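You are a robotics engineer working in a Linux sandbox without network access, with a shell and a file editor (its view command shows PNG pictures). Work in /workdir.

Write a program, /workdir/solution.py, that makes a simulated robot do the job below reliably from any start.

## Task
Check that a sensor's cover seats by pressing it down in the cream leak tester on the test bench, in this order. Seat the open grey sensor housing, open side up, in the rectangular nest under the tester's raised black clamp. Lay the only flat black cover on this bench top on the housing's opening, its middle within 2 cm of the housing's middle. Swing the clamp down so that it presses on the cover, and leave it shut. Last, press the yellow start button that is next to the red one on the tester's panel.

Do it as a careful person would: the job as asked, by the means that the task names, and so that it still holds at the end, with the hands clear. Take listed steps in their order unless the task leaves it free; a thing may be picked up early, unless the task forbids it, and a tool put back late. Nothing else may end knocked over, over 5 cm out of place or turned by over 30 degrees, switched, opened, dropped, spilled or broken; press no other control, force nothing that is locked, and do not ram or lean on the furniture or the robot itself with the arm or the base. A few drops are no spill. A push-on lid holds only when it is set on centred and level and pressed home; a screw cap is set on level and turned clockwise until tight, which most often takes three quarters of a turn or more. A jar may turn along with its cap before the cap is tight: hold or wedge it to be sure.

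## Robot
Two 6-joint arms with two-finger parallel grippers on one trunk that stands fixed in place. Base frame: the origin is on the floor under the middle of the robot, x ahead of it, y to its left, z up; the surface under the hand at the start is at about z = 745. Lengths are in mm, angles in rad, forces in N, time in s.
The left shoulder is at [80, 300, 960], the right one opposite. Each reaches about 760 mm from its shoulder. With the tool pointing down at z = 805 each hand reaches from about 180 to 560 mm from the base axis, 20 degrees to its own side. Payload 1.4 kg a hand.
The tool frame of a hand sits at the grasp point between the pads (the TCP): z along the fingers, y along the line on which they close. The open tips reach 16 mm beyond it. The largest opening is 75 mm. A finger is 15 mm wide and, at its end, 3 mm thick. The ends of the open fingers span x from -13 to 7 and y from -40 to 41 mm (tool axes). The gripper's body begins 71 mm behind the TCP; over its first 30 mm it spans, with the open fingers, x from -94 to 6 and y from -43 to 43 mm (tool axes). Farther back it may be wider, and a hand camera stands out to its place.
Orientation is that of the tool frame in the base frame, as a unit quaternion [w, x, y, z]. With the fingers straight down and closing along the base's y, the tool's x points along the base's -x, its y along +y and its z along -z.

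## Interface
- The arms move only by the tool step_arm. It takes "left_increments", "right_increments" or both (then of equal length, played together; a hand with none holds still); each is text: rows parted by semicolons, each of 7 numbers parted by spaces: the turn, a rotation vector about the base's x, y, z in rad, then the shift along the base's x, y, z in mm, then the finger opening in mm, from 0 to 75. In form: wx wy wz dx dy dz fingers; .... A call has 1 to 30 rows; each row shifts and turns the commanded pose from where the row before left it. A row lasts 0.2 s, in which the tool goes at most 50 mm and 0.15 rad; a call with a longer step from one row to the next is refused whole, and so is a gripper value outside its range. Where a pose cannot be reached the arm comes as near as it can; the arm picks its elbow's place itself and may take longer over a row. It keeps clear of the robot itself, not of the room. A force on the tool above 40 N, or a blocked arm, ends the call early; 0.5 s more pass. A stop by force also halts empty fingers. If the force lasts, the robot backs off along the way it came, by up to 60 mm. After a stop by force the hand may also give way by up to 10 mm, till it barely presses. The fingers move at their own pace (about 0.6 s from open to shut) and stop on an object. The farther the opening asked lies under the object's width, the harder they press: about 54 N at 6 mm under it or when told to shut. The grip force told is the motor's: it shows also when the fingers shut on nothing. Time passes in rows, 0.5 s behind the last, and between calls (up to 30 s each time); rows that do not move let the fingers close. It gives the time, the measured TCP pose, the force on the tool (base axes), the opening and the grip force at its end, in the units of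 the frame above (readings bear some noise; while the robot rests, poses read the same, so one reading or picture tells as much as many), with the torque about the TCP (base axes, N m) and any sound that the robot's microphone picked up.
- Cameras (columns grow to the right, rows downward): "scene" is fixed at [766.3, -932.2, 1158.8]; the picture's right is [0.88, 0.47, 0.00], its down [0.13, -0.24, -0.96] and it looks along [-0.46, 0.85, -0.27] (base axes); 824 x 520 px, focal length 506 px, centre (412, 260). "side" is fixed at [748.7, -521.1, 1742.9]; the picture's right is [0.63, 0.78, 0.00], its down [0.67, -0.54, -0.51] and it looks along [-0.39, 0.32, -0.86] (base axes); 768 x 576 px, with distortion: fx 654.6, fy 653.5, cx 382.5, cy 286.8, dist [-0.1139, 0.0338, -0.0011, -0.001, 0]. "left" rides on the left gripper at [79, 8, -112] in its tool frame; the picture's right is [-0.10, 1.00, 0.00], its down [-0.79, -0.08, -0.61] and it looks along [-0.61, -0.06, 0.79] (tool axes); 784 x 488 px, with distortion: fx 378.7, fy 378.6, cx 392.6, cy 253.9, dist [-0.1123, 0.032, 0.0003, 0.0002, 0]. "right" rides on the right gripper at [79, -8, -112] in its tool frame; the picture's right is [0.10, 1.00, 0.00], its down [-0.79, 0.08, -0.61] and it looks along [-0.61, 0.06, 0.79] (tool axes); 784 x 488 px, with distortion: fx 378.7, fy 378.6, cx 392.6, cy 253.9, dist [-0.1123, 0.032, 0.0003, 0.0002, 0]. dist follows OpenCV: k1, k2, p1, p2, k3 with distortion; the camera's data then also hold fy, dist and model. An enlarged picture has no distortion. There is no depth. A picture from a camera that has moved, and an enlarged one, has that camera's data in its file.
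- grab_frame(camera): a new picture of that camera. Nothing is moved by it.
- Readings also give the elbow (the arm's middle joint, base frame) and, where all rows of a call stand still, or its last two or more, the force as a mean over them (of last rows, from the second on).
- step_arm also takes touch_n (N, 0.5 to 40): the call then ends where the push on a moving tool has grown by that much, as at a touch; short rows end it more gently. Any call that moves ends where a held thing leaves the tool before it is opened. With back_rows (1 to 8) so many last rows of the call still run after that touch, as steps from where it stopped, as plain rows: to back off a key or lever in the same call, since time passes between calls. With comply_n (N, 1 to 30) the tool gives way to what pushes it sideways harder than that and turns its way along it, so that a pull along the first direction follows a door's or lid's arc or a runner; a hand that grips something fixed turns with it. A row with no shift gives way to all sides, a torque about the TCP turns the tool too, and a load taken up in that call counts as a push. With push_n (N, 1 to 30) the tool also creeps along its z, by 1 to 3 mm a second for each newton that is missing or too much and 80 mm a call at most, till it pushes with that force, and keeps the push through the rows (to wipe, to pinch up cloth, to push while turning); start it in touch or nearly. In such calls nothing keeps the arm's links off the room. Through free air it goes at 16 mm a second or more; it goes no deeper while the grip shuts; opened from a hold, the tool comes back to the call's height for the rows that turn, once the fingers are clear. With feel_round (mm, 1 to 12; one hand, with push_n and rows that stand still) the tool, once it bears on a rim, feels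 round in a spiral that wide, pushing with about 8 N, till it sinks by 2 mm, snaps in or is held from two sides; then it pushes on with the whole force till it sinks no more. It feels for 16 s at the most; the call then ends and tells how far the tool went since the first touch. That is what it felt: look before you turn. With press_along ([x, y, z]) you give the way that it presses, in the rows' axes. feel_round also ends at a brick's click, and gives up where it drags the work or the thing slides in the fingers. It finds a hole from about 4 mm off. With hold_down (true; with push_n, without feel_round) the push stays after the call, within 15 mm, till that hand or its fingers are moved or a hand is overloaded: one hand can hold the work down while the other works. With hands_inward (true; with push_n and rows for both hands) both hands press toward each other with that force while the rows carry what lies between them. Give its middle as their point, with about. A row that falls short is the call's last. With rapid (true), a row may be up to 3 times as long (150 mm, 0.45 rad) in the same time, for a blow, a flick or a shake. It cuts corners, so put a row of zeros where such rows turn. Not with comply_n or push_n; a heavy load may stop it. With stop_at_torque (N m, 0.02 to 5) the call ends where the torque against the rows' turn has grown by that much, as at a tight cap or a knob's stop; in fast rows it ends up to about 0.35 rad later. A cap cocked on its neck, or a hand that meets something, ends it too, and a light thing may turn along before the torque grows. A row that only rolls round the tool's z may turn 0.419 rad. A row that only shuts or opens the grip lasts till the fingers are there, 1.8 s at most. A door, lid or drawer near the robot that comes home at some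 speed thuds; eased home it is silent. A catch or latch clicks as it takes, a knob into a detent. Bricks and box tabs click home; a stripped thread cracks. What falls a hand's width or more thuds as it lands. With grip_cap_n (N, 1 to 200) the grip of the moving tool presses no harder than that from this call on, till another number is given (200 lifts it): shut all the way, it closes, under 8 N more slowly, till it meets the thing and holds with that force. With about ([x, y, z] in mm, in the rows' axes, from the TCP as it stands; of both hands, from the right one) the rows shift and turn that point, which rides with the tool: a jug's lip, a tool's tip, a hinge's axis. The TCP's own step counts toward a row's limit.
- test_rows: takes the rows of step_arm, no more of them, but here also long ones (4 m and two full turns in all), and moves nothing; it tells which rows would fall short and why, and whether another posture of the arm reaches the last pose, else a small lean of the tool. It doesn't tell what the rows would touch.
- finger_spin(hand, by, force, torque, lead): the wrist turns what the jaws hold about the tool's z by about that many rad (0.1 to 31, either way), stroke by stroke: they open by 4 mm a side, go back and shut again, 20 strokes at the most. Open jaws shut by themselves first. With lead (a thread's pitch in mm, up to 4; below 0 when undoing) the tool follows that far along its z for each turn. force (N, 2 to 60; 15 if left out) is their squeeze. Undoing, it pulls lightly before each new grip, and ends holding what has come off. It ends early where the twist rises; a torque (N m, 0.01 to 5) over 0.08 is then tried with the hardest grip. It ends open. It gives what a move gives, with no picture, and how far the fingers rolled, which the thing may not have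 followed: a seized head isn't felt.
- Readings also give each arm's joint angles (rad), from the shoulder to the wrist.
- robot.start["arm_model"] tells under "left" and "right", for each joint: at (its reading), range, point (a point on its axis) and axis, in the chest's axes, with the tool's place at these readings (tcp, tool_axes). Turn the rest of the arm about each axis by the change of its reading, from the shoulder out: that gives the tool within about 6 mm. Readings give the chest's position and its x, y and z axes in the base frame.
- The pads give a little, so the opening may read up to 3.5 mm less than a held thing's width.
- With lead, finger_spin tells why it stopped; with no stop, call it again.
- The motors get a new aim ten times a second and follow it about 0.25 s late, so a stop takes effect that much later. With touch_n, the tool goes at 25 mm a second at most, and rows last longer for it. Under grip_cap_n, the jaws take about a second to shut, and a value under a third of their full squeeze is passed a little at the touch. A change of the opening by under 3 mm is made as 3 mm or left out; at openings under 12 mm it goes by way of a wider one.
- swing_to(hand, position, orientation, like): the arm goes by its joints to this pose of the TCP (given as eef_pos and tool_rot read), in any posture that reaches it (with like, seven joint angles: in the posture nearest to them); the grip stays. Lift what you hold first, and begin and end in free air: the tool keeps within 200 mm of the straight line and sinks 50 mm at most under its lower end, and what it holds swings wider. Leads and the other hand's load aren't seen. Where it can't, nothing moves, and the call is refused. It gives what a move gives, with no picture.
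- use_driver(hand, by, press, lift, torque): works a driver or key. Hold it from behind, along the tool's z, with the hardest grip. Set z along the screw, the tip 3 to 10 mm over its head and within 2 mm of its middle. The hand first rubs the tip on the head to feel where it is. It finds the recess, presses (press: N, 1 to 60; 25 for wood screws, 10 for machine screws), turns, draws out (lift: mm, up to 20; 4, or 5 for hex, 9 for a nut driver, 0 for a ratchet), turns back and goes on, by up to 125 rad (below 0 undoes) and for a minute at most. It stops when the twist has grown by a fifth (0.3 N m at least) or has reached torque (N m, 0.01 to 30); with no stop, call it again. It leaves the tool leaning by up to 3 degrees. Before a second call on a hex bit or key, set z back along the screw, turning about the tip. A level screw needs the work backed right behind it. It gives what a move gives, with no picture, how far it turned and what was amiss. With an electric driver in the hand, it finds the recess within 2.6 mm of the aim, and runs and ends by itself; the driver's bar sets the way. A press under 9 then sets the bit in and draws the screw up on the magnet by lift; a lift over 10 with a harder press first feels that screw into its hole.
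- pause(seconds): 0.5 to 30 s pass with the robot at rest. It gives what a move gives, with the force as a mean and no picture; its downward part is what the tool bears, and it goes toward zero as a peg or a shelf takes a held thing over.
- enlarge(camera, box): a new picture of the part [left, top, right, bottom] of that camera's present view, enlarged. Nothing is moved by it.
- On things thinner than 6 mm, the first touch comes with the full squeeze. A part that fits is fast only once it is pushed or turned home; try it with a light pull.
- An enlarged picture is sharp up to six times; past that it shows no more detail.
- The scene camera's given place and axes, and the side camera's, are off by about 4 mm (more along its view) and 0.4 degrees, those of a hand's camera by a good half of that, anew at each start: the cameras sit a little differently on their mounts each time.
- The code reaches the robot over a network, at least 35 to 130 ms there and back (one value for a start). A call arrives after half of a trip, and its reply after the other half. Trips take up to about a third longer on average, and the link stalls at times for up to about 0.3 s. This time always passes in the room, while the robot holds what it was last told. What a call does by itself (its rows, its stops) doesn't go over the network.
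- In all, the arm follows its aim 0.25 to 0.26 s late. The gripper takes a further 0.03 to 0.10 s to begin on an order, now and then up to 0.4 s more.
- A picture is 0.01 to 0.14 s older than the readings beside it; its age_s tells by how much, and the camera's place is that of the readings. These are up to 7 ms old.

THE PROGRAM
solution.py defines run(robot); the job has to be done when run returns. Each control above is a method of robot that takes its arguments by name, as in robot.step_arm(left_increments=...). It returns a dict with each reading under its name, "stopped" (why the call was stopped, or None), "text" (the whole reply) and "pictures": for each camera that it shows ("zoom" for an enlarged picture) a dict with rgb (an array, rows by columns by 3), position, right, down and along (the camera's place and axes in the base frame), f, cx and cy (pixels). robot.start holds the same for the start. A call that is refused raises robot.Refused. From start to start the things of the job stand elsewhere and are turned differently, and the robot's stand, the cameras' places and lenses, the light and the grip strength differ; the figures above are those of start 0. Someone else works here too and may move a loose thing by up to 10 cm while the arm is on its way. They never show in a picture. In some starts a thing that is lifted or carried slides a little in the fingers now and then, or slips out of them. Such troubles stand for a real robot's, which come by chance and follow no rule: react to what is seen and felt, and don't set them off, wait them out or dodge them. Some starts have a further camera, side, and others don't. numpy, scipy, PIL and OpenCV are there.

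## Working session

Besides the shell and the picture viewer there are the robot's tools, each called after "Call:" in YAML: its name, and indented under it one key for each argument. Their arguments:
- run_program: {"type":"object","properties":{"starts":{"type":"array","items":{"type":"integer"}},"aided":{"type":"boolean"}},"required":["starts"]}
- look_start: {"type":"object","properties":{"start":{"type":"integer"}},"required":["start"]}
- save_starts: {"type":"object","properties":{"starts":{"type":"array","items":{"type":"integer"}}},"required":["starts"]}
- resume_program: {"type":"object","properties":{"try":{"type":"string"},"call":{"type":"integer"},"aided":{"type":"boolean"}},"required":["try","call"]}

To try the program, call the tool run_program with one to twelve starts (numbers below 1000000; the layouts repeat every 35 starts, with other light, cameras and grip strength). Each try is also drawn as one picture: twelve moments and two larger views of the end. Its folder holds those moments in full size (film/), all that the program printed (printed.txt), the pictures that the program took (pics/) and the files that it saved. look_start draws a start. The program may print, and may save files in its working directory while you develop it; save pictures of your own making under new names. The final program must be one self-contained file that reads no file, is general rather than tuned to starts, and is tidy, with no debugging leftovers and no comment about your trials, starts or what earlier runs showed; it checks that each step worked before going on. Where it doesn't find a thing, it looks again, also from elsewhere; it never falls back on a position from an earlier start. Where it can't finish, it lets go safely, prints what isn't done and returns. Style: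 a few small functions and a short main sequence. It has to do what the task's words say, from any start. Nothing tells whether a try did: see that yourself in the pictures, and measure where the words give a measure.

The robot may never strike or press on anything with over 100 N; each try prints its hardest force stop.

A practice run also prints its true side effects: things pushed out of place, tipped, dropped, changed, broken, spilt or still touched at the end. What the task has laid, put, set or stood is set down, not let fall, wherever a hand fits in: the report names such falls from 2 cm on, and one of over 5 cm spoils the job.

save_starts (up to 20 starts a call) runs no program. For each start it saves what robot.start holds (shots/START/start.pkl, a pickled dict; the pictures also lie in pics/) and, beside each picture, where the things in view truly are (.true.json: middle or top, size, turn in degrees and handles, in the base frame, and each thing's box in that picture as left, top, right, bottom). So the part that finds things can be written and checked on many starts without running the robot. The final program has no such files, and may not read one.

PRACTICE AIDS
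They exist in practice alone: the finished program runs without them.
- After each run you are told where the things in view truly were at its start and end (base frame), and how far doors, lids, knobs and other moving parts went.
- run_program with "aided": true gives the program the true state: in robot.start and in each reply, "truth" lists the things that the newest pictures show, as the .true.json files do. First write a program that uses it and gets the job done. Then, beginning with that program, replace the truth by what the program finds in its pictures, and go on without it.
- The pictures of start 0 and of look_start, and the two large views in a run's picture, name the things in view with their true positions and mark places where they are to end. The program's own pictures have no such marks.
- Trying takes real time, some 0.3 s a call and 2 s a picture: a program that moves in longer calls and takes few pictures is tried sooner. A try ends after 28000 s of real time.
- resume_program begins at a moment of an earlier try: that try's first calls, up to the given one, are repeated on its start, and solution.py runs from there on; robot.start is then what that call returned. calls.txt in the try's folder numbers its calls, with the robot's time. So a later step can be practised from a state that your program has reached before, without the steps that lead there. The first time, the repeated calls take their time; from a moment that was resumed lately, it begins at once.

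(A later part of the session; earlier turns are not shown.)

Call:
run_program:
  starts: [0,1,2,3]

```text
start 0: the program ran to its end; ended at 323 s after 211 calls; force stops 0; side effects: none; picture: runs/014_start0/film.png
truly, at the start (base frame, mm): sensor housing middle [434.0, -16.0, 756.0], turned -81.0 degrees; leak tester nest top [490.0, -200.0, 775.0], turned -90.0 degrees; cover middle [438.0, -454.0, 746.0], turned -12.0 degrees; leak tester clamp middle [563.0, -200.0, 900.0], turned to 85.0 degrees (shut 0.0, open 85.0); pin press power switch middle [408.0, 265.0, 787.0], turned to 0.0 degrees (shut 0.0, open 90.0); pin press right start button middle [465.0, 250.0, 822.0], slid to -0.0 (shut 0.0, open 5.0); pin press left start button middle [465.0, 470.0, 822.0], slid to -0.0 (shut 0.0, open 5.0); pin press ram middle [544.0, 345.0, 989.0], slid to -0.0 (shut 0.0, open 68.0); leak tester power switch middle [668.0, -395.0, 990.0], turned to 90.0 degrees (shut 0.0, open 90.0); connector pin row middle [547.0, 141.0, 774.0], slid to 0.0 (shut 0.0, open 6.0); capacitor middle [586.0, 162.0, 909.0], turned -89.0 degrees; connector middle [547.0, 141.0, 759.0], turned -88.0 degrees; capacitor middle [586.0, 118.0, 909.0], turned -88.0 degrees; relay middle [553.0, -15.0, 765.0], turned -91.0 degrees; capacitor middle [632.0, 162.0, 909.0], turned -88.0 degrees; connector middle [603.0, 140.0, 759.0], turned -88.0 degrees
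truly, at the end (base frame, mm): sensor housing middle [491.0, -204.0, 789.0], turned 88.0 degrees; leak tester nest top [490.0, -200.0, 775.0], turned -90.0 degrees; cover middle [492.0, -201.0, 801.0], turned 90.0 degrees; leak tester clamp middle [563.0, -200.0, 900.0], turned to 85.0 degrees (shut 0.0, open 85.0); pin press power switch middle [408.0, 265.0, 787.0], turned to 0.0 degrees (shut 0.0, open 90.0); pin press right start button middle [465.0, 250.0, 822.0], slid to -0.0 (shut 0.0, open 5.0); pin press left start button middle [465.0, 470.0, 822.0], slid to -0.0 (shut 0.0, open 5.0); relay middle [553.0, -15.0, 765.0], turned -91.0 degrees; heat sink middle [595.0, 9.0, 900.0], turned -88.0 degrees; pin press ram middle [544.0, 345.0, 989.0], slid to -0.0 (shut 0.0, open 68.0); parts bin middle [602.0, 9.0, 795.0], turned -90.0 degrees; parts bin middle [655.0, 9.0, 936.0], turned -90.0 degrees; leak tester power switch middle [668.0, -395.0, 990.0], turned to 90.0 degrees (shut 0.0, open 90.0); capacitor middle [586.0, 162.0, 909.0], turned -89.0 degrees; capacitor middle [586.0, 118.0, 909.0], turned -88.0 degrees; capacitor middle [632.0, 162.0, 909.0], turned -88.0 degrees
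truly, parts that move: leak tester clamp turns from 0 (shut) to 85 (open) degrees: 85 at the start, 85 to 85 on the way, 85 at the end; pin press power switch turns from 0 (shut) to 90 (open) degrees: 0 at the start, 0 to 0 on the way, 0 at the end; pin press right start button slides from 0 (shut) to 5 (open) mm: -0 at the start, -0 to -0 on the way, -0 at the end; pin press left start button slides from 0 (shut) to 5 (open) mm: -0 at the start, -0 to -0 on the way, -0 at the end; pin press ram slides from 0 (shut) to 68 (open) mm: -0 at the start, -0 to -0 on the way, -0 at the end; leak tester power switch turns from 0 (shut) to 90 (open) degrees: 90 at the start, 90 to 90 on the way, 90 at the end; connector pin row slides from 0 (shut) to 6 (open) mm: 0 at the start, 0 to 0 on the way, 0 at the end
Not done: the cover would not stay in its place

start 1: the program ran to its end; ended at 177 s after 113 calls; force stops 0; side effects: none; picture: runs/014_start1/film.png
truly, at the start (base frame, mm): sensor housing middle [314.0, 88.0, 756.0], turned -85.0 degrees; leak tester nest top [490.0, -200.0, 775.0], turned -90.0 degrees; cover middle [448.0, -464.0, 746.0], turned -62.0 degrees; leak tester clamp middle [563.0, -200.0, 900.0], turned to 85.0 degrees (shut 0.0, open 85.0); leak tester start button middle [673.0, -235.0, 995.0], slid to -0.0 (shut 0.0, open 5.0); pin press power switch middle [408.0, 265.0, 787.0], turned to 0.0 degrees (shut 0.0, open 90.0); pin press right start button middle [465.0, 250.0, 822.0], slid to -0.0 (shut 0.0, open 5.0); pin press left start button middle [465.0, 470.0, 822.0], slid to -0.0 (shut 0.0, open 5.0); pin press ram middle [544.0, 345.0, 989.0], slid to -0.0 (shut 0.0, open 68.0); leak tester power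 switch middle [668.0, -395.0, 990.0], turned to 90.0 degrees (shut 0.0, open 90.0); capacitor middle [586.0, 162.0, 909.0], turned -89.0 degrees; connector pin row middle [558.0, 141.0, 774.0], slid to 0.0 (shut 0.0, open 6.0); connector middle [558.0, 141.0, 759.0], turned -88.0 degrees; capacitor middle [586.0, 118.0, 909.0], turned -88.0 degrees; relay middle [564.0, -15.0, 765.0], turned -91.0 degrees; capacitor middle [632.0, 162.0, 909.0], turned -88.0 degrees
truly, at the end (base frame, mm): sensor housing middle [491.0, -199.0, 786.0], turned -91.0 degrees; leak tester nest top [490.0, -200.0, 775.0], turned -90.0 degrees; cover middle [490.0, -201.0, 798.0], turned 89.0 degrees; leak tester clamp middle [501.0, -200.0, 821.0], turned to 0.5 degrees (shut 0.0, open 85.0); leak tester start button middle [673.0, -235.0, 995.0], slid to -0.0 (shut 0.0, open 5.0); pin press power switch middle [408.0, 265.0, 787.0], turned to 0.0 degrees (shut 0.0, open 90.0); pin press right start button middle [465.0, 250.0, 822.0], slid to -0.0 (shut 0.0, open 5.0); leak tester power switch middle [668.0, -395.0, 990.0], turned to 90.0 degrees (shut 0.0, open 90.0); pin press left start button middle [465.0, 470.0, 822.0], slid to -0.0 (shut 0.0, open 5.0); pin press ram middle [544.0, 345.0, 989.0], slid to -0.0 (shut 0.0, open 68.0); heat sink middle [595.0, 9.0, 900.0], turned -88.0 degrees; heat sink middle [654.0, 8.0, 900.0], turned -90.0 degrees; parts bin middle [655.0, 9.0, 936.0], turned -90.0 degrees; capacitor middle [586.0, 162.0, 909.0], turned -89.0 degrees; heat sink middle [714.0, 9.0, 900.0], turned -91.0 degrees; relay middle [564.0, -15.0, 765.0], turned -91.0 degrees
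truly, parts that move: leak tester clamp turns from 0 (shut) to 85 (open) degrees: 85 at the start, 0.5 to 85 on the way, 0.5 at the end; leak tester start button slides from 0 (shut) to 5 (open) mm: -0 at the start, -0 to 5 on the way, -0 at the end; pin press power switch turns from 0 (shut) to 90 (open) degrees: 0 at the start, 0 to 0 on the way, 0 at the end; pin press right start button slides from 0 (shut) to 5 (open) mm: -0 at the start, -0 to -0 on the way, -0 at the end; pin press left start button slides from 0 (shut) to 5 (open) mm: -0 at the start, -0 to -0 on the way, -0 at the end; pin press ram slides from 0 (shut) to 68 (open) mm: -0 at the start, -0 to -0 on the way, -0 at the end; leak tester power switch turns from 0 (shut) to 90 (open) degrees: 90 at the start, 90 to 90 on the way, 90 at the end; connector pin row slides from 0 (shut) to 6 (open) mm: 0 at the start, 0 to 0 on the way, 0 at the end

start 2: the program ran to its end; ended at 248 s after 146 calls; force stops 1, the hardest at 109 N; side effects: none; picture: runs/014_start2/film.png
truly, at the start (base frame, mm): sensor housing middle [412.0, 115.0, 756.0], turned -95.0 degrees; leak tester nest top [490.0, -150.0, 775.0], turned -90.0 degrees; cover middle [357.0, -359.0, 746.0], turned -84.0 degrees; leak tester clamp middle [563.0, -150.0, 900.0], turned to 85.0 degrees (shut 0.0, open 85.0); leak tester start button middle [673.0, -185.0, 995.0], slid to -0.0 (shut 0.0, open 5.0); pin press power switch middle [408.0, 315.0, 787.0], turned to 0.0 degrees (shut 0.0, open 90.0); pin press right start button middle [465.0, 300.0, 822.0], slid to -0.0 (shut 0.0, open 5.0); connector pin row middle [536.0, 191.0, 774.0], slid to 0.0 (shut 0.0, open 6.0); pin press ram middle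 [544.0, 395.0, 989.0], slid to -0.0 (shut 0.0, open 68.0); pin press left start button middle [465.0, 520.0, 822.0], slid to -0.0 (shut 0.0, open 5.0); connector middle [536.0, 191.0, 759.0], turned -88.0 degrees; leak tester power switch middle [668.0, -345.0, 990.0], turned to 90.0 degrees (shut 0.0, open 90.0); capacitor middle [586.0, 212.0, 909.0], turned -89.0 degrees; capacitor middle [586.0, 168.0, 909.0], turned -88.0 degrees; connector pin row middle [592.0, 190.0, 774.0], slid to 0.0 (shut 0.0, open 6.0); connector middle [592.0, 190.0, 759.0], turned -88.0 degrees
truly, at the end (base frame, mm): sensor housing middle [457.0, -177.0, 793.0], turned 90.0 degrees; leak tester nest top [490.0, -150.0, 775.0], turned -90.0 degrees; cover middle [536.0, -151.0, 780.0], turned 90.0 degrees; leak tester clamp middle [563.0, -150.0, 900.0], turned to 85.0 degrees (shut 0.0, open 85.0); leak tester start button middle [673.0, -185.0, 995.0], slid to -0.0 (shut 0.0, open 5.0); relay middle [542.0, 35.0, 765.0], turned -91.0 degrees; heat sink middle [595.0, 59.0, 900.0], turned -88.0 degrees; parts bin middle [591.0, 59.0, 795.0], turned -90.0 degrees; relay middle [542.0, 82.0, 765.0], turned -92.0 degrees; heat sink middle [654.0, 58.0, 900.0], turned -90.0 degrees; relay middle [592.0, 84.0, 765.0], turned -89.0 degrees; parts bin middle [655.0, 59.0, 936.0], turned -90.0 degrees; capacitor middle [586.0, 168.0, 909.0], turned -88.0 degrees; heat sink middle [714.0, 59.0, 900.0], turned -91.0 degrees; connector pin row middle [536.0, 191.0, 774.0], slid to 0.0 (shut 0.0, open 6.0); connector middle [536.0, 191.0, 759.0], turned -88.0 degrees
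truly, parts that move: leak tester clamp turns from 0 (shut) to 85 (open) degrees: 85 at the start, 85 to 85 on the way, 85 at the end; leak tester start button slides from 0 (shut) to 5 (open) mm: -0 at the start, -0 to -0 on the way, -0 at the end; pin press power switch turns from 0 (shut) to 90 (open) degrees: 0 at the start, 0 to 0 on the way, 0 at the end; pin press right start button slides from 0 (shut) to 5 (open) mm: -0 at the start, -0 to -0 on the way, -0 at the end; connector pin row slides from 0 (shut) to 6 (open) mm: 0 at the start, 0 to 0 on the way, 0 at the end; pin press ram slides from 0 (shut) to 68 (open) mm: -0 at the start, -0 to -0 on the way, -0 at the end; pin press left start button slides from 0 (shut) to 5 (open) mm: -0 at the start, -0 to -0 on the way, -0 at the end; leak tester power switch turns from 0 (shut) to 90 (open) degrees: 90 at the start, 90 to 90 on the way, 90 at the end
Not done: the cover is out of reach

start 3: the program ran to its end; ended at 349 s after 206 calls; force stops 0; side effects: none; picture: runs/014_start3/film.png
truly, at the start (base frame, mm): sensor housing middle [493.0, 17.0, 756.0], turned -151.0 degrees; leak tester nest top [540.0, -150.0, 775.0], turned -90.0 degrees; cover middle [504.0, -435.0, 746.0], turned -1.0 degrees; leak tester clamp middle [613.0, -150.0, 900.0], turned to 85.0 degrees (shut 0.0, open 85.0); leak tester start button middle [723.0, -185.0, 995.0], slid to -0.0 (shut 0.0, open 5.0); pin press power switch middle [458.0, 315.0, 787.0], turned to 0.0 degrees (shut 0.0, open 90.0); pin press right start button middle [515.0, 300.0, 822.0], slid to -0.0 (shut 0.0, open 5.0); pin press ram middle [594.0, 395.0, 989.0], slid to -0.0 (shut 0.0, open 68.0); capacitor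 middle [636.0, 212.0, 909.0], turned -89.0 degrees; pin press left start button middle [515.0, 520.0, 822.0], slid to -0.0 (shut 0.0, open 5.0); capacitor middle [636.0, 168.0, 909.0], turned -88.0 degrees; connector pin row middle [626.0, 191.0, 774.0], slid to 0.0 (shut 0.0, open 6.0); connector middle [626.0, 191.0, 759.0], turned -88.0 degrees; capacitor middle [682.0, 212.0, 909.0], turned -88.0 degrees; connector pin row middle [682.0, 190.0, 774.0], slid to 0.0 (shut 0.0, open 6.0); parts bin middle [681.0, 191.0, 795.0], turned -90.0 degrees
truly, at the end (base frame, mm): sensor housing middle [537.0, -153.0, 786.0], turned 90.0 degrees; leak tester nest top [540.0, -150.0, 775.0], turned -90.0 degrees; cover middle [534.0, -150.0, 798.0], turned -89.0 degrees; leak tester clamp middle [613.0, -150.0, 900.0], turned to 85.0 degrees (shut 0.0, open 85.0); leak tester start button middle [723.0, -185.0, 995.0], slid to -0.0 (shut 0.0, open 5.0); pin press power switch middle [458.0, 315.0, 787.0], turned to 0.0 degrees (shut 0.0, open 90.0); pin press right start button middle [515.0, 300.0, 822.0], slid to -0.0 (shut 0.0, open 5.0); pin press ram middle [594.0, 395.0, 989.0], slid to -0.0 (shut 0.0, open 68.0); capacitor middle [636.0, 212.0, 909.0], turned -89.0 degrees; pin press left start button middle [515.0, 520.0, 822.0], slid to -0.0 (shut 0.0, open 5.0); capacitor middle [636.0, 168.0, 909.0], turned -88.0 degrees; connector pin row middle [626.0, 191.0, 774.0], slid to 0.0 (shut 0.0, open 6.0); capacitor middle [682.0, 212.0, 909.0], turned -88.0 degrees; connector middle [626.0, 191.0, 759.0], turned -88.0 degrees; parts bin middle [705.0, 191.0, 936.0], turned -90.0 degrees; heat sink middle [647.0, 61.0, 900.0], turned -89.0 degrees
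truly, parts that move: leak tester clamp turns from 0 (shut) to 85 (open) degrees: 85 at the start, 85 to 85 on the way, 85 at the end; leak tester start button slides from 0 (shut) to 5 (open) mm: -0 at the start, -0 to -0 on the way, -0 at the end; pin press power switch turns from 0 (shut) to 90 (open) degrees: 0 at the start, 0 to 0 on the way, 0 at the end; pin press right start button slides from 0 (shut) to 5 (open) mm: -0 at the start, -0 to -0 on the way, -0 at the end; pin press ram slides from 0 (shut) to 68 (open) mm: -0 at the start, -0 to -0 on the way, -0 at the end; pin press left start button slides from 0 (shut) to 5 (open) mm: -0 at the start, -0 to -0 on the way, -0 at the end; connector pin row slides from 0 (shut) to 6 (open) mm: 0 at the start, 0 to 0 on the way, 0 at the end; leak tester power switch turns from 0 (shut) to 90 (open) degrees: 90 at the start, 90 to 90 on the way, 90 at the end
Not done: the cover is out of reach
```

```bash
cd /workdir && cut -c1-210 runs/014_start2/trace.txt | head -190
```

```text
>> survey right
     move r 1 (-223.3 0.0 285.7 | yaw -0.0 tilt 12.0) err [ 0.4 -0.1  1.7] 0.5 F [ 1. -0. -2.] w 74.9 t 3.0
  look v1 right (-191.2 -8.6 284.4 | yaw -1.0 tilt 10.5) fix q 0.93 corr [-0.  -0.2 -0.2] [ 0. -0.  0.] play [0.  0.  0.1] off [-0.   0.2  0.2  2.2  1.7  0.2]
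<< survey -> v1 7.7s
>> bring [right, left] housing (0.0 0.0 30.0 | yaw 90.0 tilt 0.0) v1 []
    match housing (-2.1 21.6 31.1 | yaw 89.9 tilt 42.6) q 0.00 top 0.26 -0.71 in tool [-141.7   46.6  280.3]
>> search [right, left] housing v1 []
   find v1 housing -> (-79.2 266.5 0.3 | yaw 85.2 tilt 0.7) 5.7s
<< search -> (-79.2 266.5 0.3 | yaw 85.2 tilt 0.7) 5.7s
   lies_at (-79.2 266.5 0.3 | yaw 85.2 tilt 0.7) (0.0 0.0 30.0 | yaw 90.0 tilt 0.0) -> False 
   plan [right, left] housing (-79.2 266.5 0.3 | yaw 85.2 tilt 0.7) (0.0 0.0 30.0 | yaw 90.0 tilt 0.0) -> [left, (-0.0 0.0 26.0 | yaw -0.0 tilt 0.0), (-110.0 245.0 0.0 | yaw -40.0 tilt 0.0)] 3.1s
     move r 1 (-123.8 -155.2 182.3 | yaw -0.6 tilt 2.6) err [ 1.7 -0.6 -0.6] 0.1 F [-5.  1. -2.] w 74.9 t 13.1
>> survey left
     move l 1 (-222.9 261.7 285.7 | yaw -30.0 tilt 12.0) err [ 0.7 -0.3  1.7] 0.5 F [-4.  4. -5.] w 74.9 t 16.2
  look v2 left (-223.6 272.2 284.4 | yaw -26.8 tilt 11.7) fix q 0.96 corr [ 0.   0.1 -0.1] [-0. -0. -0.] play [-0.   0.   0.1] off [-0.1  0.  -0.  -0.   0.1  2. ]
<< survey -> v2 6.8s
>> take left housing (-79.2 266.5 0.3 | yaw 85.2 tilt 0.7) (-0.0 0.0 26.0 | yaw -0.0 tilt 0.0) []
     move l 1 (-79.4 266.2 101.3 | yaw 85.2 tilt 0.7) err [1.  0.6 0.5] 0.3 F [-5.  3.  1.] w 74.9 t 23.7
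  look v3 left (-80.4 265.6 100.7 | yaw 85.0 tilt 1.0) fix q 0.00
    match housing (-77.6 270.0 -2.7 | yaw 84.8 tilt 0.8) q 0.87 top 0.72 -0.52 in tool [ -3.1  -1.6 103.5]
     move l 2 (-78.0 270.0 43.3 | yaw 84.8 tilt 0.8) err [-1.7  0.2 -1.2] 0.3 F [ 0. -0.  1.] w 74.9 t 26.4
  look v4 left (-76.3 269.8 44.5 | yaw 85.0 tilt 0.8) fix q 0.00
    match housing (-77.7 270.5 -1.7 | yaw 84.7 tilt 0.4) q 0.82 top 0.76 -0.81 in tool [-0.4  2.2 46.2]
     move l 1 (-77.9 270.6 24.3 | yaw 84.7 tilt 0.4) err [1.5 0.1 0.2] 0.3 F [ 0. -0.  2.] w 74.9 t 28.5
     move l 1 (-77.9 270.6 24.3 | yaw 84.7 tilt 0.4) err [ 2.1 -1.   2.1] 0.4 F [-3.  0.  1.] w 74.9 t 29.7
     move l 1 (-77.9 270.6 24.3 | yaw 84.7 tilt 0.4) err [ 1.7 -0.7  1.3] 0.3 F [-4.  1.  0.] w 74.9 t 31.0
  look v5 left (-79.5 271.3 23.0 | yaw 84.8 tilt 0.2) fix q 0.00
    match housing (-78.3 270.6 -1.8 | yaw 84.7 tilt 0.6) q 0.84 top 0.74 -0.89 in tool [ 0.5 -1.3 24.8]
     move l 1 (-78.3 271.7 38.0 | yaw 84.9 tilt 0.3) err [ 2.5 -0.6  3.6] 0.8 F [-2.  0. -3.] w 51.1 t 34.3
  look v6 left (-80.8 272.3 34.5 | yaw 84.8 tilt 0.5) fix q 0.00
    match housing (-80.2 271.8 9.5 | yaw 84.6 tilt 0.2) q 0.74 top 0.70 -0.97 in tool [ 0.4 -0.8 24.9]
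<< take -> True 27.2s
>> put left (-110.0 245.0 0.0 | yaw -40.0 tilt 0.0) []
     move l 1 (-80.8 272.3 70.9 | yaw 84.8 tilt 0.5) err [ 0.4 -0.2  1.1] 0.1 F [-1. -1. -4.] w 51.1 t 36.4
     move l 1 (-109.2 245.3 70.9 | yaw -39.8 tilt 0.4) err [-0.5 -1.2  2.8] 0.3 F [ 4. -2. -1.] w 51.1 t 42.6
  look v7 left (-108.7 246.5 68.1 | yaw -39.5 tilt 0.5) fix q 0.00
    match housing (-109.2 246.3 42.9 | yaw -39.2 tilt 1.2) q 0.86 top 0.77 -1.10 in tool [ 0.1 -0.6 25.3]
     move l 1 (-109.2 245.6 35.2 | yaw -40.3 tilt 0.9) err [-0.9  0.7 -0.7] 0.6 F [ 1. -1.  1.] w 51.1 t 45.0
     move l 1 (-109.2 245.6 35.2 | yaw -40.3 tilt 0.9) err [ 3.2 -0.4  2.8] 0.9 F [-4.  1.  0.] w 51.1 t 46.2
>> steer left (-110.0 245.0 7.0 | yaw -40.0 tilt 0.0) 6 []
     move l 1 (-109.2 245.6 32.2 | yaw -40.3 tilt 0.9) err [0.2 0.6 0.4] 0.2 F [-1. -0.  0.] w 51.1 t 47.5
  look v8 left (-109.3 244.9 31.8 | yaw -40.4 tilt 1.2) fix q 0.00
    match housing (-110.2 244.3 6.5 | yaw -40.1 tilt 0.2) q 0.82 top 0.74 -1.13 in tool [-0.  -0.6 25.3]
<< steer -> True 3.3s
>> steer left (-110.0 245.0 -3.0 | yaw -40.0 tilt 0.0) 6 []
     move l 1 (-109.2 245.6 22.3 | yaw -40.2 tilt 1.0) err [-1.   1.5 -1.4] 0.6 F [ 0. -0.  2.] w 51.1 t 49.4
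     move l 1 (-109.2 245.6 22.3 | yaw -40.2 tilt 1.0) err [-0.7  1.  -1.4] 0.4 F [-3.  2.  3.] w 51.1 t 50.6
     move l 1 (-109.2 245.6 22.3 | yaw -40.2 tilt 1.0) err [-0.8  1.1 -1.2] 0.5 F [-0. -0.  3.] w 51.1 t 51.9
  look v9 left (-108.4 244.5 23.5 | yaw -40.4 tilt 0.9) fix q 0.00
    match housing (-109.1 243.8 -1.7 | yaw -40.1 tilt 0.4) q 0.83 top 0.75 -1.15 in tool [ 0.1 -0.6 25.2]
<< steer -> True 9.0s
<< put -> True 34.6s
>> let_go left housing
     move l 1 (-111.2 246.5 40.0 | yaw -40.3 tilt 1.1) err [ 2.4 -2.8  4.7] 0.9 F [ 0. -1. -3.] w 60.1 t 55.6
     move l 1 (-111.2 246.5 40.0 | yaw -40.3 tilt 1.1) err [-0.3  0.1 -0.8] 0.2 F [ 0. -1. -2.] w 60.1 t 56.9
     move l 2 (-111.2 246.5 95.0 | yaw -40.3 tilt 1.1) err [ 1.  -2.   2.1] 0.3 F [-1.  0. -2.] w 60.1 t 59.3
<< let_go -> None 13.2s
  look v10 left (-111.4 248.0 93.9 | yaw -40.1 tilt 1.3) fix q 0.00
    match housing (0.0 0.0 30.0 | yaw 90.0 tilt 0.0) q 0.00 top inf inf in tool [-246.3 -117.1   60.6]
>> search [right, left] housing v10 []
   find v10 housing -> (-109.0 243.1 -1.6 | yaw 139.4 tilt 1.1) 2.4s
<< search -> (-109.0 243.1 -1.6 | yaw 139.4 tilt 1.1) 2.4s
   lies_at (-109.0 243.1 -1.6 | yaw 139.4 tilt 1.1) (0.0 0.0 30.0 | yaw 90.0 tilt 0.0) -> False 
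   plan [right, left] housing (-109.0 243.1 -1.6 | yaw 139.4 tilt 1.1) (0.0 0.0 30.0 | yaw 90.0 tilt 0.0) -> [right, (-0.0 0.0 26.0 | yaw -0.0 tilt 0.0), (0.0 0.0 30.0 | yaw 90.0 tilt 0.0)] 
     move l 1 (-216.4 454.1 183.1 | yaw 2.2 tilt 0.3) err [-1.8  0.6 -0.8] 0.5 F [ 3. -1.  1.] w 74.9 t 66.7
>> take right housing (-109.0 243.1 -1.6 | yaw 139.4 tilt 1.1) (-0.0 0.0 26.0 | yaw -0.0 tilt 0.0) []
     move r 1 (-109.2 243.6 99.4 | yaw 139.4 tilt 1.1) err [1.2 0.6 0.4] 0.3 F [-5. -7. -1.] w 74.9 t 73.8
  look v11 right (-110.4 243.0 99.0 | yaw 139.5 tilt 0.8) fix q 0.00
    match housing (-108.3 244.2 4.0 | yaw 140.1 tilt 1.1) q 0.84 top 0.59 -0.64 in tool [-0.4 -2.9 95. ]
     move r 2 (-108.1 243.7 50.0 | yaw 140.1 tilt 1.1) err [-0.5  0.6  0.4] 0.3 F [-0.  1.  1.] w 74.9 t 76.5
  look v12 right (-107.6 243.1 49.6 | yaw 140.2 tilt 1.0) fix q 0.00
    match housing (-106.8 242.8 3.6 | yaw 139.6 tilt 1.4) q 0.88 top 0.65 -0.80 in tool [ 1.6 -0.1 46. ]
     move r 1 (-106.7 242.2 29.6 | yaw 139.6 tilt 1.4) err [ 1.8 -1.1 -0.2] 0.4 F [-1. -1.  1.] w 74.9 t 78.6
     move r 1 (-106.7 242.2 29.6 | yaw 139.6 tilt 1.4) err [0.1 0.1 0.3] 0.2 F [0. 1. 1.] w 74.9 t 79.9
  look v13 right (-106.8 242.2 29.3 | yaw 139.8 tilt 1.4) fix q 0.00
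    match housing (-107.2 242.4 3.2 | yaw 139.5 tilt 1.4) q 0.83 top 0.55 -0.94 in tool [ 0.   0.4 26.1]
     move r 1 (-107.2 241.6 43.8 | yaw 139.7 tilt 1.3) err [1.8 3.8 8.9] 1.1 F [ 0. -0. -3.] w 51.1 t 83.2
  look v14 right (-109.0 237.8 35.0 | yaw 139.4 tilt 1.2) fix q 0.00
    match housing (-109.3 238.3 10.4 | yaw 139.3 tilt 1.1) q 0.87 top 0.50 -1.05 in tool [-0.  -0.2 24.6]
<< take -> True 31.4s
>> put right (0.0 0.0 30.0 | yaw 90.0 tilt 0.0) []
     move r 1 (-109.0 237.8 70.6 | yaw 139.4 tilt 1.2) err [-1.   0.3 -0.2] 0.1 F [-0.  0. -2.] w 51.1 t 85.3
     move r 1 (-75.3 -0.1 70.6 | yaw 90.1 tilt 0.2) err [ 2.  -1.2  0.6] 0.4 F [ 3.  2. -2.] w 51.1 t 88.6
  look v15 right (-78.0 4.4 69.4 | yaw 90.4 tilt 0.7) fix q 0.91 corr [-0.7  3.3 -0.6] [0.2 0.6 0.1] play [-0.3  0.9 -0.3] off [-0.   0.2  0.1  2.6  1.5  0.8]
    match housing (-78.1 4.9 44.4 | yaw 90.3 tilt 0.9) q 0.81 top 0.41 -1.06 in tool [-0.4 -0.2 25. ]
     move r 1 (-75.3 -0.3 71.2 | yaw 90.1 tilt 0.3) err [0.4 1.6 1.6] 0.4 F [ 1.  0. -2.] w 51.1 t 90.6
     move r 1 (-0.3 -0.3 71.2 | yaw 90.1 tilt 0.3) err [-0.7  1.3 -0.9] 0.5 F [-6. -1.  0.] w 51.1 t 92.9
>> steer right (0.0 0.0 43.2 | yaw 90.0 tilt 0.0) 2 []
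     move r 1 (-0.3 -0.3 68.2 | yaw 90.1 tilt 0.3) err [-1.6 -1.1 -2.2] 0.5 F [6. 3. 2.] w 51.1 t 94.2
     move r 1 (-0.3 -0.3 68.2 | yaw 90.1 tilt 0.3) err [2.3 2.1 3.5] 0.5 F [-3. -0. -0.] w 51.1 t 95.5
     move r 1 (-0.3 -0.3 68.2 | yaw 90.1 tilt 0.3) err [-0.  -0.1 -1.1] 0.1 F [-3. -1. -0.] w 51.1 t 96.7
  look v16 right (1.7 -0.6 70.0 | yaw 90.1 tilt 0.9) fix q 0.78 corr [ 2.  -0.4  0.7] [-0.3  0.9 -0.1] play [1.  0.1 0.1] off [-0.   0.2  0.1  3.1  1.4  0.8]
    match housing (1.7 -0.8 45.3 | yaw 89.9 tilt 0.8) q 0.89 top 0.39 -1.10 in tool [-0.1 -0.3 24.6]
     move r 1 (-0.2 -0.1 67.8 | yaw 90.2 tilt 0.2) err [1.4 0.8 4.6] 0.6 F [ 6.  3. -1.] w 51.1 t 98.7
     move r 1 (-0.2 -0.1 67.8 | yaw 90.2 tilt 0.2) err [0.1 0.7 0.3] 0.2 F [ 1.  1. -2.] w 51.1 t 100.0
  look v17 right (-1.1 -1.2 66.8 | yaw 90.0 tilt 0.3) fix q 0.74 corr [-0.8 -0.4 -0.8] [-0.1  0.2  0. ] play [ 0.2 -0.2 -0.5] off [-0.   0.2  0.1  3.3  1.3  0.8]
    match housing (-1.0 -1.3 42.3 | yaw 89.9 tilt 0.3) q 0.85 top 0.39 -1.07 in tool [ 0.1 -0.3 24.5]
<< steer -> True 16.4s
>> steer right (0.0 0.0 29.0 | yaw 90.0 tilt 0.0) 2 []
     move r 1 (-0.2 -0.0 53.5 | yaw 90.1 tilt 0.3) err [-0.2  0.2 -3. ] 0.2 F [0. 1. 1.] w 51.1 t 102.2
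     move r 1 (-0.2 -0.0 53.5 | yaw 90.1 tilt 0.3) err [-0.5  0.5 -1.7] 0.2 F [2. 1. 3.] w 51.1 t 103.5
     move r 1 (-0.2 -0.0 53.5 | yaw 90.1 tilt 0.3) err [-0.   0.3 -1.3] 0.1 F [-2. -1.  3.] w 51.1 t 104.7
  look v18 right (-0.0 -0.6 55.7 | yaw 89.9 tilt 0.6) fix q 0.76 corr [ 0.2 -0.3  0.9] [ 0.2 -0.5 -0.2] play [ 0.3 -0.4  0.3] off [-0.   0.2  0.1  3.4  1.3  0.8]
    match housing (0.5 -0.3 31.5 | yaw 89.7 tilt 0.7) q 0.79 top 0.44 -1.07 in tool [-0.1 -0.3 24.2]
<< steer -> True 10.8s
<< put -> True 47.3s
>> let_go right housing
     move r 1 (1.9 -0.1 77.4 | yaw 89.9 tilt 0.8) err [2.4 0.8 4.6] 0.7 F [-0.  0. -2.] w 60.1 t 108.8
     move r 1 (1.9 -0.1 77.4 | yaw 89.9 tilt 0.8) err [1.2 0.2 1.9] 0.5 F [ 6.  2. -4.] w 60.1 t 110.0
     move r 1 (1.9 -0.1 77.4 | yaw 89.9 tilt 0.8) err [1.1 0.3 2. ] 0.5 F [ 4.  2. -3.] w 60.1 t 111.3
     move r 2 (-28.1 -0.1 132.4 | yaw 89.9 tilt 0.8) err [1.7 1.1 2.7] 0.6 F [-1. -1. -3.] w 60.1 t 114.0
<< let_go -> None 14.6s
  look v19 right (-29.6 -1.8 129.1 | yaw 89.9 tilt 0.8) fix q 0.78 corr [ 0.2 -0.7 -0.6] [ 0.1 -0.4 -0.2] play [ 0.4 -0.8 -0.2] off [-0.   0.2  0.1  3.3  1.3  0.8]
    match housing (-0.2 -0.7 31.3 | yaw 89.7 tilt 0.3) q 0.91 top 0.64 -0.61 in tool [ -0.3 -28.4  98. ]
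   lies_at (-0.2 -0.7 31.3 | yaw 89.7 tilt 0.3) (0.0 0.0 30.0 | yaw 90.0 tilt 0.0) -> True 
<< bring -> (-0.2 -0.7 31.3 | yaw 89.7 tilt 0.3) 209.6s
>> bring [right, left] cover (-0.1 -0.8 53.3 | yaw 89.7 tilt 0.3) v1 [[housing, (-0.2 -0.7 31.3 | yaw 89.7 tilt 0.3)]]
    match cover (-11.8 -15.1 45.2 | yaw 89.4 tilt 1.8) q 0.79 top 0.21 -0.65 in tool [-134.9    9.   266.7]
   lies_at (-11.8 -15.1 45.2 | yaw 89.4 tilt 1.8) (-0.1 -0.8 53.3 | yaw 89.7 tilt 0.3) -> False 
   plan [right, left] cover (-11.8 -15.1 45.2 | yaw 89.4 tilt 1.8) (-0.1 -0.8 53.3 | yaw 89.7 tilt 0.3) -> [right, (-0.0 0.0 16.0 | yaw -0.0 tilt 0.0), (-0.1 -0.8 53.3 | yaw 89.7 tilt 0.3)] 
>> take right cover (-11.8 -15.1 45.2 | yaw 89.4 tilt 1.8) (-0.0 0.0 16.0 | yaw -0.0 tilt 0.0) [[housing, (-0.2 -0.7 31.3 | yaw 89.7 tilt 0.3)]]
     move r 1 (-41.4 -14.9 127.2 | yaw 89.4 tilt 1.8) err [ 1.4 -0.7 -0.4] 0.4 F [ 5.  2. -0.] w 64.1 t 117.8
  look v20 right (-43.8 -11.6 127.3 | yaw 89.4 tilt 1.6) fix q 0.77 corr [-1.   2.6 -0.3] [ 0.1 -0.1  0.3] play [-0.5  1.5 -0.4] off [-0.   0.2  0.1  3.3  1.3  0.8]
    match cover (-0.4 -2.2 50.1 | yaw 90.2 tilt 4.0) q 0.00 top 0.60 -0.57 in tool [-10.8 -45.2  76. ]
<< take -> False 3.9s
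>> let_go right cover
     move r 1 (-43.8 -11.6 142.3 | yaw 89.4 tilt 1.6) err [1.8 1.7 3.6] 0.6 F [-0.  1. -2.] w 64.1 t 120.2
     move r 1 (-43.8 -11.6 142.3 | yaw 89.4 tilt 1.6) err [-1.5  0.2 -3.4] 0.2 F [ 1.  1. -1.] w 64.1 t 121.4
     move r 1 (-43.8 -11.6 142.3 | yaw 89.4 tilt 1.6) err [-0.4 -0.1 -0.9] 0.1 F [ 5.  3. -0.] w 64.1 t 122.6
     move r 2 (-43.8 -11.6 142.3 | yaw 89.4 tilt 1.6) err [ 0.5  0.1 -0.4] 0.3 F [4. 2. 0.] w 64.1 t 124.5
<< let_go -> None 9.5s
  look v21 right (-43.0 -12.7 143.4 | yaw 89.0 tilt 1.7) fix q 0.79 corr [ 1.2 -0.8  0.6] [-0.   0.1 -0.1] play [0.6 0.6 0.2] off [-0.   0.2  0.1  3.3  1.2  0.8]
    match cover (0.1 0.2 49.4 | yaw 89.5 tilt 1.4) q 0.00 top 0.54 -0.57 in tool [-15.  -45.3  92.6]
>> search [right, left] cover v21 [[housing, (-0.2 -0.7 31.3 | yaw 89.7 tilt 0.3)]]
   find v21 cover -> None 1.8s
     move r 1 (-223.3 -60.0 285.7 | yaw -0.0 tilt 12.0) err [-0.1 -0.9 -0.5] 0.4 F [4. 1. 3.] w 74.9 t 133.0
  look v22 right (-224.0 -60.5 286.5 | yaw -0.1 tilt 13.1) fix q 0.93 corr [-0.8 -1.4  0.4] [-0.4 -0.9 -0.2] play [-0.1 -0.5  0.4] off [-0.   0.2  0.   3.2  1.3  0.8]
   find v22 cover -> (-132.8 -210.5 -0.9 | yaw 96.5 tilt 0.5) 2.2s
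<< search -> (-132.8 -210.5 -0.9 | yaw 96.5 tilt 0.5) 13.3s
   lies_at (-132.8 -210.5 -0.9 | yaw 96.5 tilt 0.5) (-0.1 -0.8 53.3 | yaw 89.7 tilt 0.3) -> False 
   plan [right, left] cover (-132.8 -210.5 -0.9 | yaw 96.5 tilt 0.5) (-0.1 -0.8 53.3 | yaw 89.7 tilt 0.3) -> [right, (0.0 -0.0 16.0 | yaw 180.0 tilt 0.0), (-0.1 -0.8 53.3 | yaw -90.3 tilt 0.3)] 
>> take right cover (-132.8 -210.5 -0.9 | yaw 96.5 tilt 0.5) (0.0 -0.0 16.0 | yaw 180.0 tilt 0.0) [[housing, (-0.2 -0.7 31.3 | yaw 89.7 tilt 0.3)]]
     move r 1 (-132.6 -210.5 81.1 | yaw -83.5 tilt 0.5) err [ 1.  -0.8 -0.3] 0.4 F [-4.  3.  0.] w 74.9 t 140.2
  look v23 right (-133.6 -209.7 81.4 | yaw -83.2 tilt 0.4) fix q 0.00
    match cover (-134.1 -209.4 2.4 | yaw 96.4 tilt 1.1) q 0.99 top 0.07 -0.87 in tool [ 0.6  0.1 78.9]
     move r 2 (-133.9 -209.6 29.4 | yaw -83.6 tilt 1.1) err [0.1 1.2 0.2] 0.4 F [1. 0. 2.] w 74.9 t 142.8
  look v24 right (-134.0 -210.8 29.3 | yaw -84.0 tilt 1.0) fix q 0.00
    match cover (-135.3 -210.2 1.7 | yaw 96.5 tilt 0.8) q 1.00 top 0.08 -0.97 in tool [ 0.3 -1.  27.6]
     move r 1 (-135.3 -210.4 14.7 | yaw -83.5 tilt 0.8) err [-0.2 -0.6 -3.3] 0.7 F [-1.  1.  6.] w 74.9 t 144.8
     move r 1 (-135.3 -210.4 14.7 | yaw -83.5 tilt 0.8) err [-0.7 -1.3 -2.9] 0.4 F [-0. -0.  9.] w 74.9 t 146.0
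     move r 1 (-135.3 -210.4 14.7 | yaw -83.5 tilt 0.8) err [-0.3  0.1 -2.9] 0.5 F [ 1. -0. 10.] w 74.9 t 147.2
  look v25 right (-135.0 -210.5 17.6 | yaw -83.9 tilt 1.1) fix q 0.00
    match cover (-135.7 -210.3 0.5 | yaw 96.6 tilt 0.8) q 1.00 top 0.08 -1.03 in tool [-0.1 -0.7 17.2]
     move r 1 (-135.6 -209.7 32.6 | yaw -83.6 tilt 1.1) err [ 1.1 -0.5  2. ] 0.5 F [ 0.  0. -2.] w 50.8 t 150.9
  look v26 right (-136.7 -209.2 30.7 | yaw -83.6 tilt 1.3) fix q 0.00
    match cover (-137.2 -209.0 13.4 | yaw 96.7 tilt 0.7) q 1.00 top 0.13 -1.09 in tool [-0.1 -0.4 17.3]
<< take -> True 27.9s
>> put right (-0.1 -0.8 53.3 | yaw -90.3 tilt 0.3) [[housing, (-0.2 -0.7 31.3 | yaw 89.7 tilt 0.3)]]
     move r 1 (-136.7 -209.2 63.3 | yaw -83.6 tilt 1.3) err [ 0.7 -0.2  1.1] 0.1 F [ 0. -0. -3.] w 50.8 t 153.0
     move r 2 (-75.5 -0.9 63.3 | yaw 89.5 tilt 0.2) err [ 0.4  0.2 -0.5] 0.5 F [-8. -3.  1.] w 50.8 t 163.2
  look v27 right (-75.8 0.1 64.4 | yaw 90.0 tilt 0.4) fix q 0.85 corr [0.1 1.2 0.6] [0.3 0.3 0.1] play [0.  0.6 0.9] off [-0.   0.2  0.   3.2  1.3  0.8]
    match cover (-75.5 0.3 47.1 | yaw -89.8 tilt 0.5) q 1.00 top 0.28 -1.15 in tool [-0.2 -0.4 17.3]
     move r 1 (-75.5 -1.0 80.6 | yaw 89.4 tilt 0.1) err [0.1 0.3 1.6] 0.5 F [-1.  1. -2.] w 50.8 t 165.4
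     move r 1 (-0.5 -1.0 80.6 | yaw 89.4 tilt 0.1) err [-0.7  1.1 -1. ] 0.2 F [-7. -2. -1.] w 50.8 t 167.6
>> steer right (-0.1 -0.8 60.3 | yaw -90.3 tilt 0.3) 2 [[housing, (-0.2 -0.7 31.3 | yaw 89.7 tilt 0.3)]]
     move r 1 (-0.5 -1.0 77.6 | yaw 89.4 tilt 0.1) err [-0.6  0.  -1.8] 0.3 F [-2.  0.  2.] w 50.8 t 168.9
     move r 1 (-0.5 -1.0 77.6 | yaw 89.4 tilt 0.1) err [0.4 0.6 2.8] 0.2 F [1. 2. 0.] w 50.8 t 170.1
     move r 1 (-0.5 -1.0 77.6 | yaw 89.4 tilt 0.1) err [0.9 0.8 2.3] 0.4 F [-4. -2. -1.] w 50.8 t 171.4
  look v28 right (-0.5 -0.9 74.8 | yaw 89.6 tilt 1.6) fix q 0.75 corr [ 0.9  0.9 -0.6] [-0.3  1.2  0.3] play [0.8 1.2 0.2] off [-0.   0.2  0.   3.3  1.3  0.8]
    match cover (-1.4 -4.6 65.5 | yaw -90.0 tilt 3.6) q 0.91 top 0.28 -1.26 in tool [3.6 0.6 9.3]
     move r 1 (0.6 2.3 69.8 | yaw 89.4 tilt 3.3) err [ 0.3  1.7 -2.9] 1.2 F [5. 3. 2.] w 50.8 t 173.8
     move r 1 (0.6 2.3 69.8 | yaw 89.4 tilt 3.3) err [ 0.6  1.7 -3.1] 0.6 F [2. 2. 3.] w 50.8 t 175.1
     move r 1 (0.6 2.3 69.8 | yaw 89.4 tilt 3.3) err [ 0.3  0.9 -2.8] 0.2 F [2. 1. 3.] w 50.8 t 176.3
  look v29 right (-1.1 -0.7 73.7 | yaw 89.1 tilt 3.1) fix q 0.75 corr [-1.4 -2.1  1.1] [-0.1 -0.4 -0.3] play [-0.5 -0.7  1.2] off [-0.   0.2  0.1  3.3  1.3  0.8]
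    match cover (-2.4 -5.7 65.8 | yaw -90.3 tilt 2.9) q 0.00 top 0.39 -1.26 in tool [5.4 1.3 7.6]
     move r 1 (0.6 2.3 69.8 | yaw 89.4 tilt 3.3) err [ 1.8  0.4 -4.3] 0.6 F [-6. -1.  1.] w 50.8 t 178.3
     move r 1 (0.6 2.3 69.8 | yaw 89.4 tilt 3.3) err [ 0.2 -2.  -4.2] 0.4 F [4. 2. 4.] w 50.8 t 179.7
     move r 1 (0.6 2.3 69.8 | yaw 89.4 tilt 3.3) err [ 0.3  0.2 -1.9] 0.5 F [-1.  0.  6.] w 50.8 t 180.9
  look v30 right (1.6 2.6 71.9 | yaw 89.1 tilt 3.8) fix q 0.77 corr [1.3 0.5 0.2] [ 0.3 -0.1 -0. ] play [ 0.7 -0.2  1.2] off [-0.   0.2  0.1  3.3  1.3  0.8]
    match cover (2.3 1.8 56.8 | yaw -90.3 tilt 1.9) q 0.00 top 0.40 -1.26 in tool [ 1.7 -0.9 15. ]
<< steer -> True 33.7s
>> steer right (-0.1 -0.8 52.3 | yaw -90.3 tilt 0.3) 2 [[housing, (-0.2 -0.7 31.3 | yaw 89.7 tilt 0.3)]]
     move r 1 (0.6 2.3 61.8 | yaw 89.4 tilt 3.3) err [-1.3  0.2 -8.4] 0.3 F [4. 2. 9.] w 50.8 t 183.1
     move r 1 (0.6 2.3 61.8 | yaw 89.4 tilt 3.3) err [-1.4 -0.3 -7.7] 0.7 F [ 3.  3. 12.] w 50.8 t 184.6
     move r 1 (0.6 2.3 61.8 | yaw 89.4 tilt 3.3) err [-1.1 -0.2 -6.8] 0.8 F [-3. -0. 12.] w 50.8 t 185.8
  look v31 right (0.8 2.7 70.3 | yaw 89.3 tilt 3.6) fix q 0.82 corr [-0.9  0.3  1.7] [ 0.1 -0.3 -0. ] play [-0.2  0.   2.7] off [-0.   0.1  0.1  3.3  1.3  0.8]
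    match cover (0.6 1.6 55.4 | yaw -90.1 tilt 0.8) q 0.00 top 0.39 -1.26 in tool [ 2.   0.4 14.8]
     move r 1 (0.6 2.3 61.8 | yaw 89.4 tilt 3.3) err [-1.4 -0.5 -8.8] 0.5 F [-7. -3. 14.] w 50.8 t 188.1
     move r 1 (0.6 2.3 61.8 | yaw 89.4 tilt 3.3) err [-3.2 -1.  -8. ] 0.5 F [-3. -0. 17.] w 50.8 t 189.5
     move r 1 (0.6 2.3 61.8 | yaw 89.4 tilt 3.3) err [-3.1 -1.  -7.6] 0.8 F [ 0.  2. 19.] w 50.8 t 191.0
```

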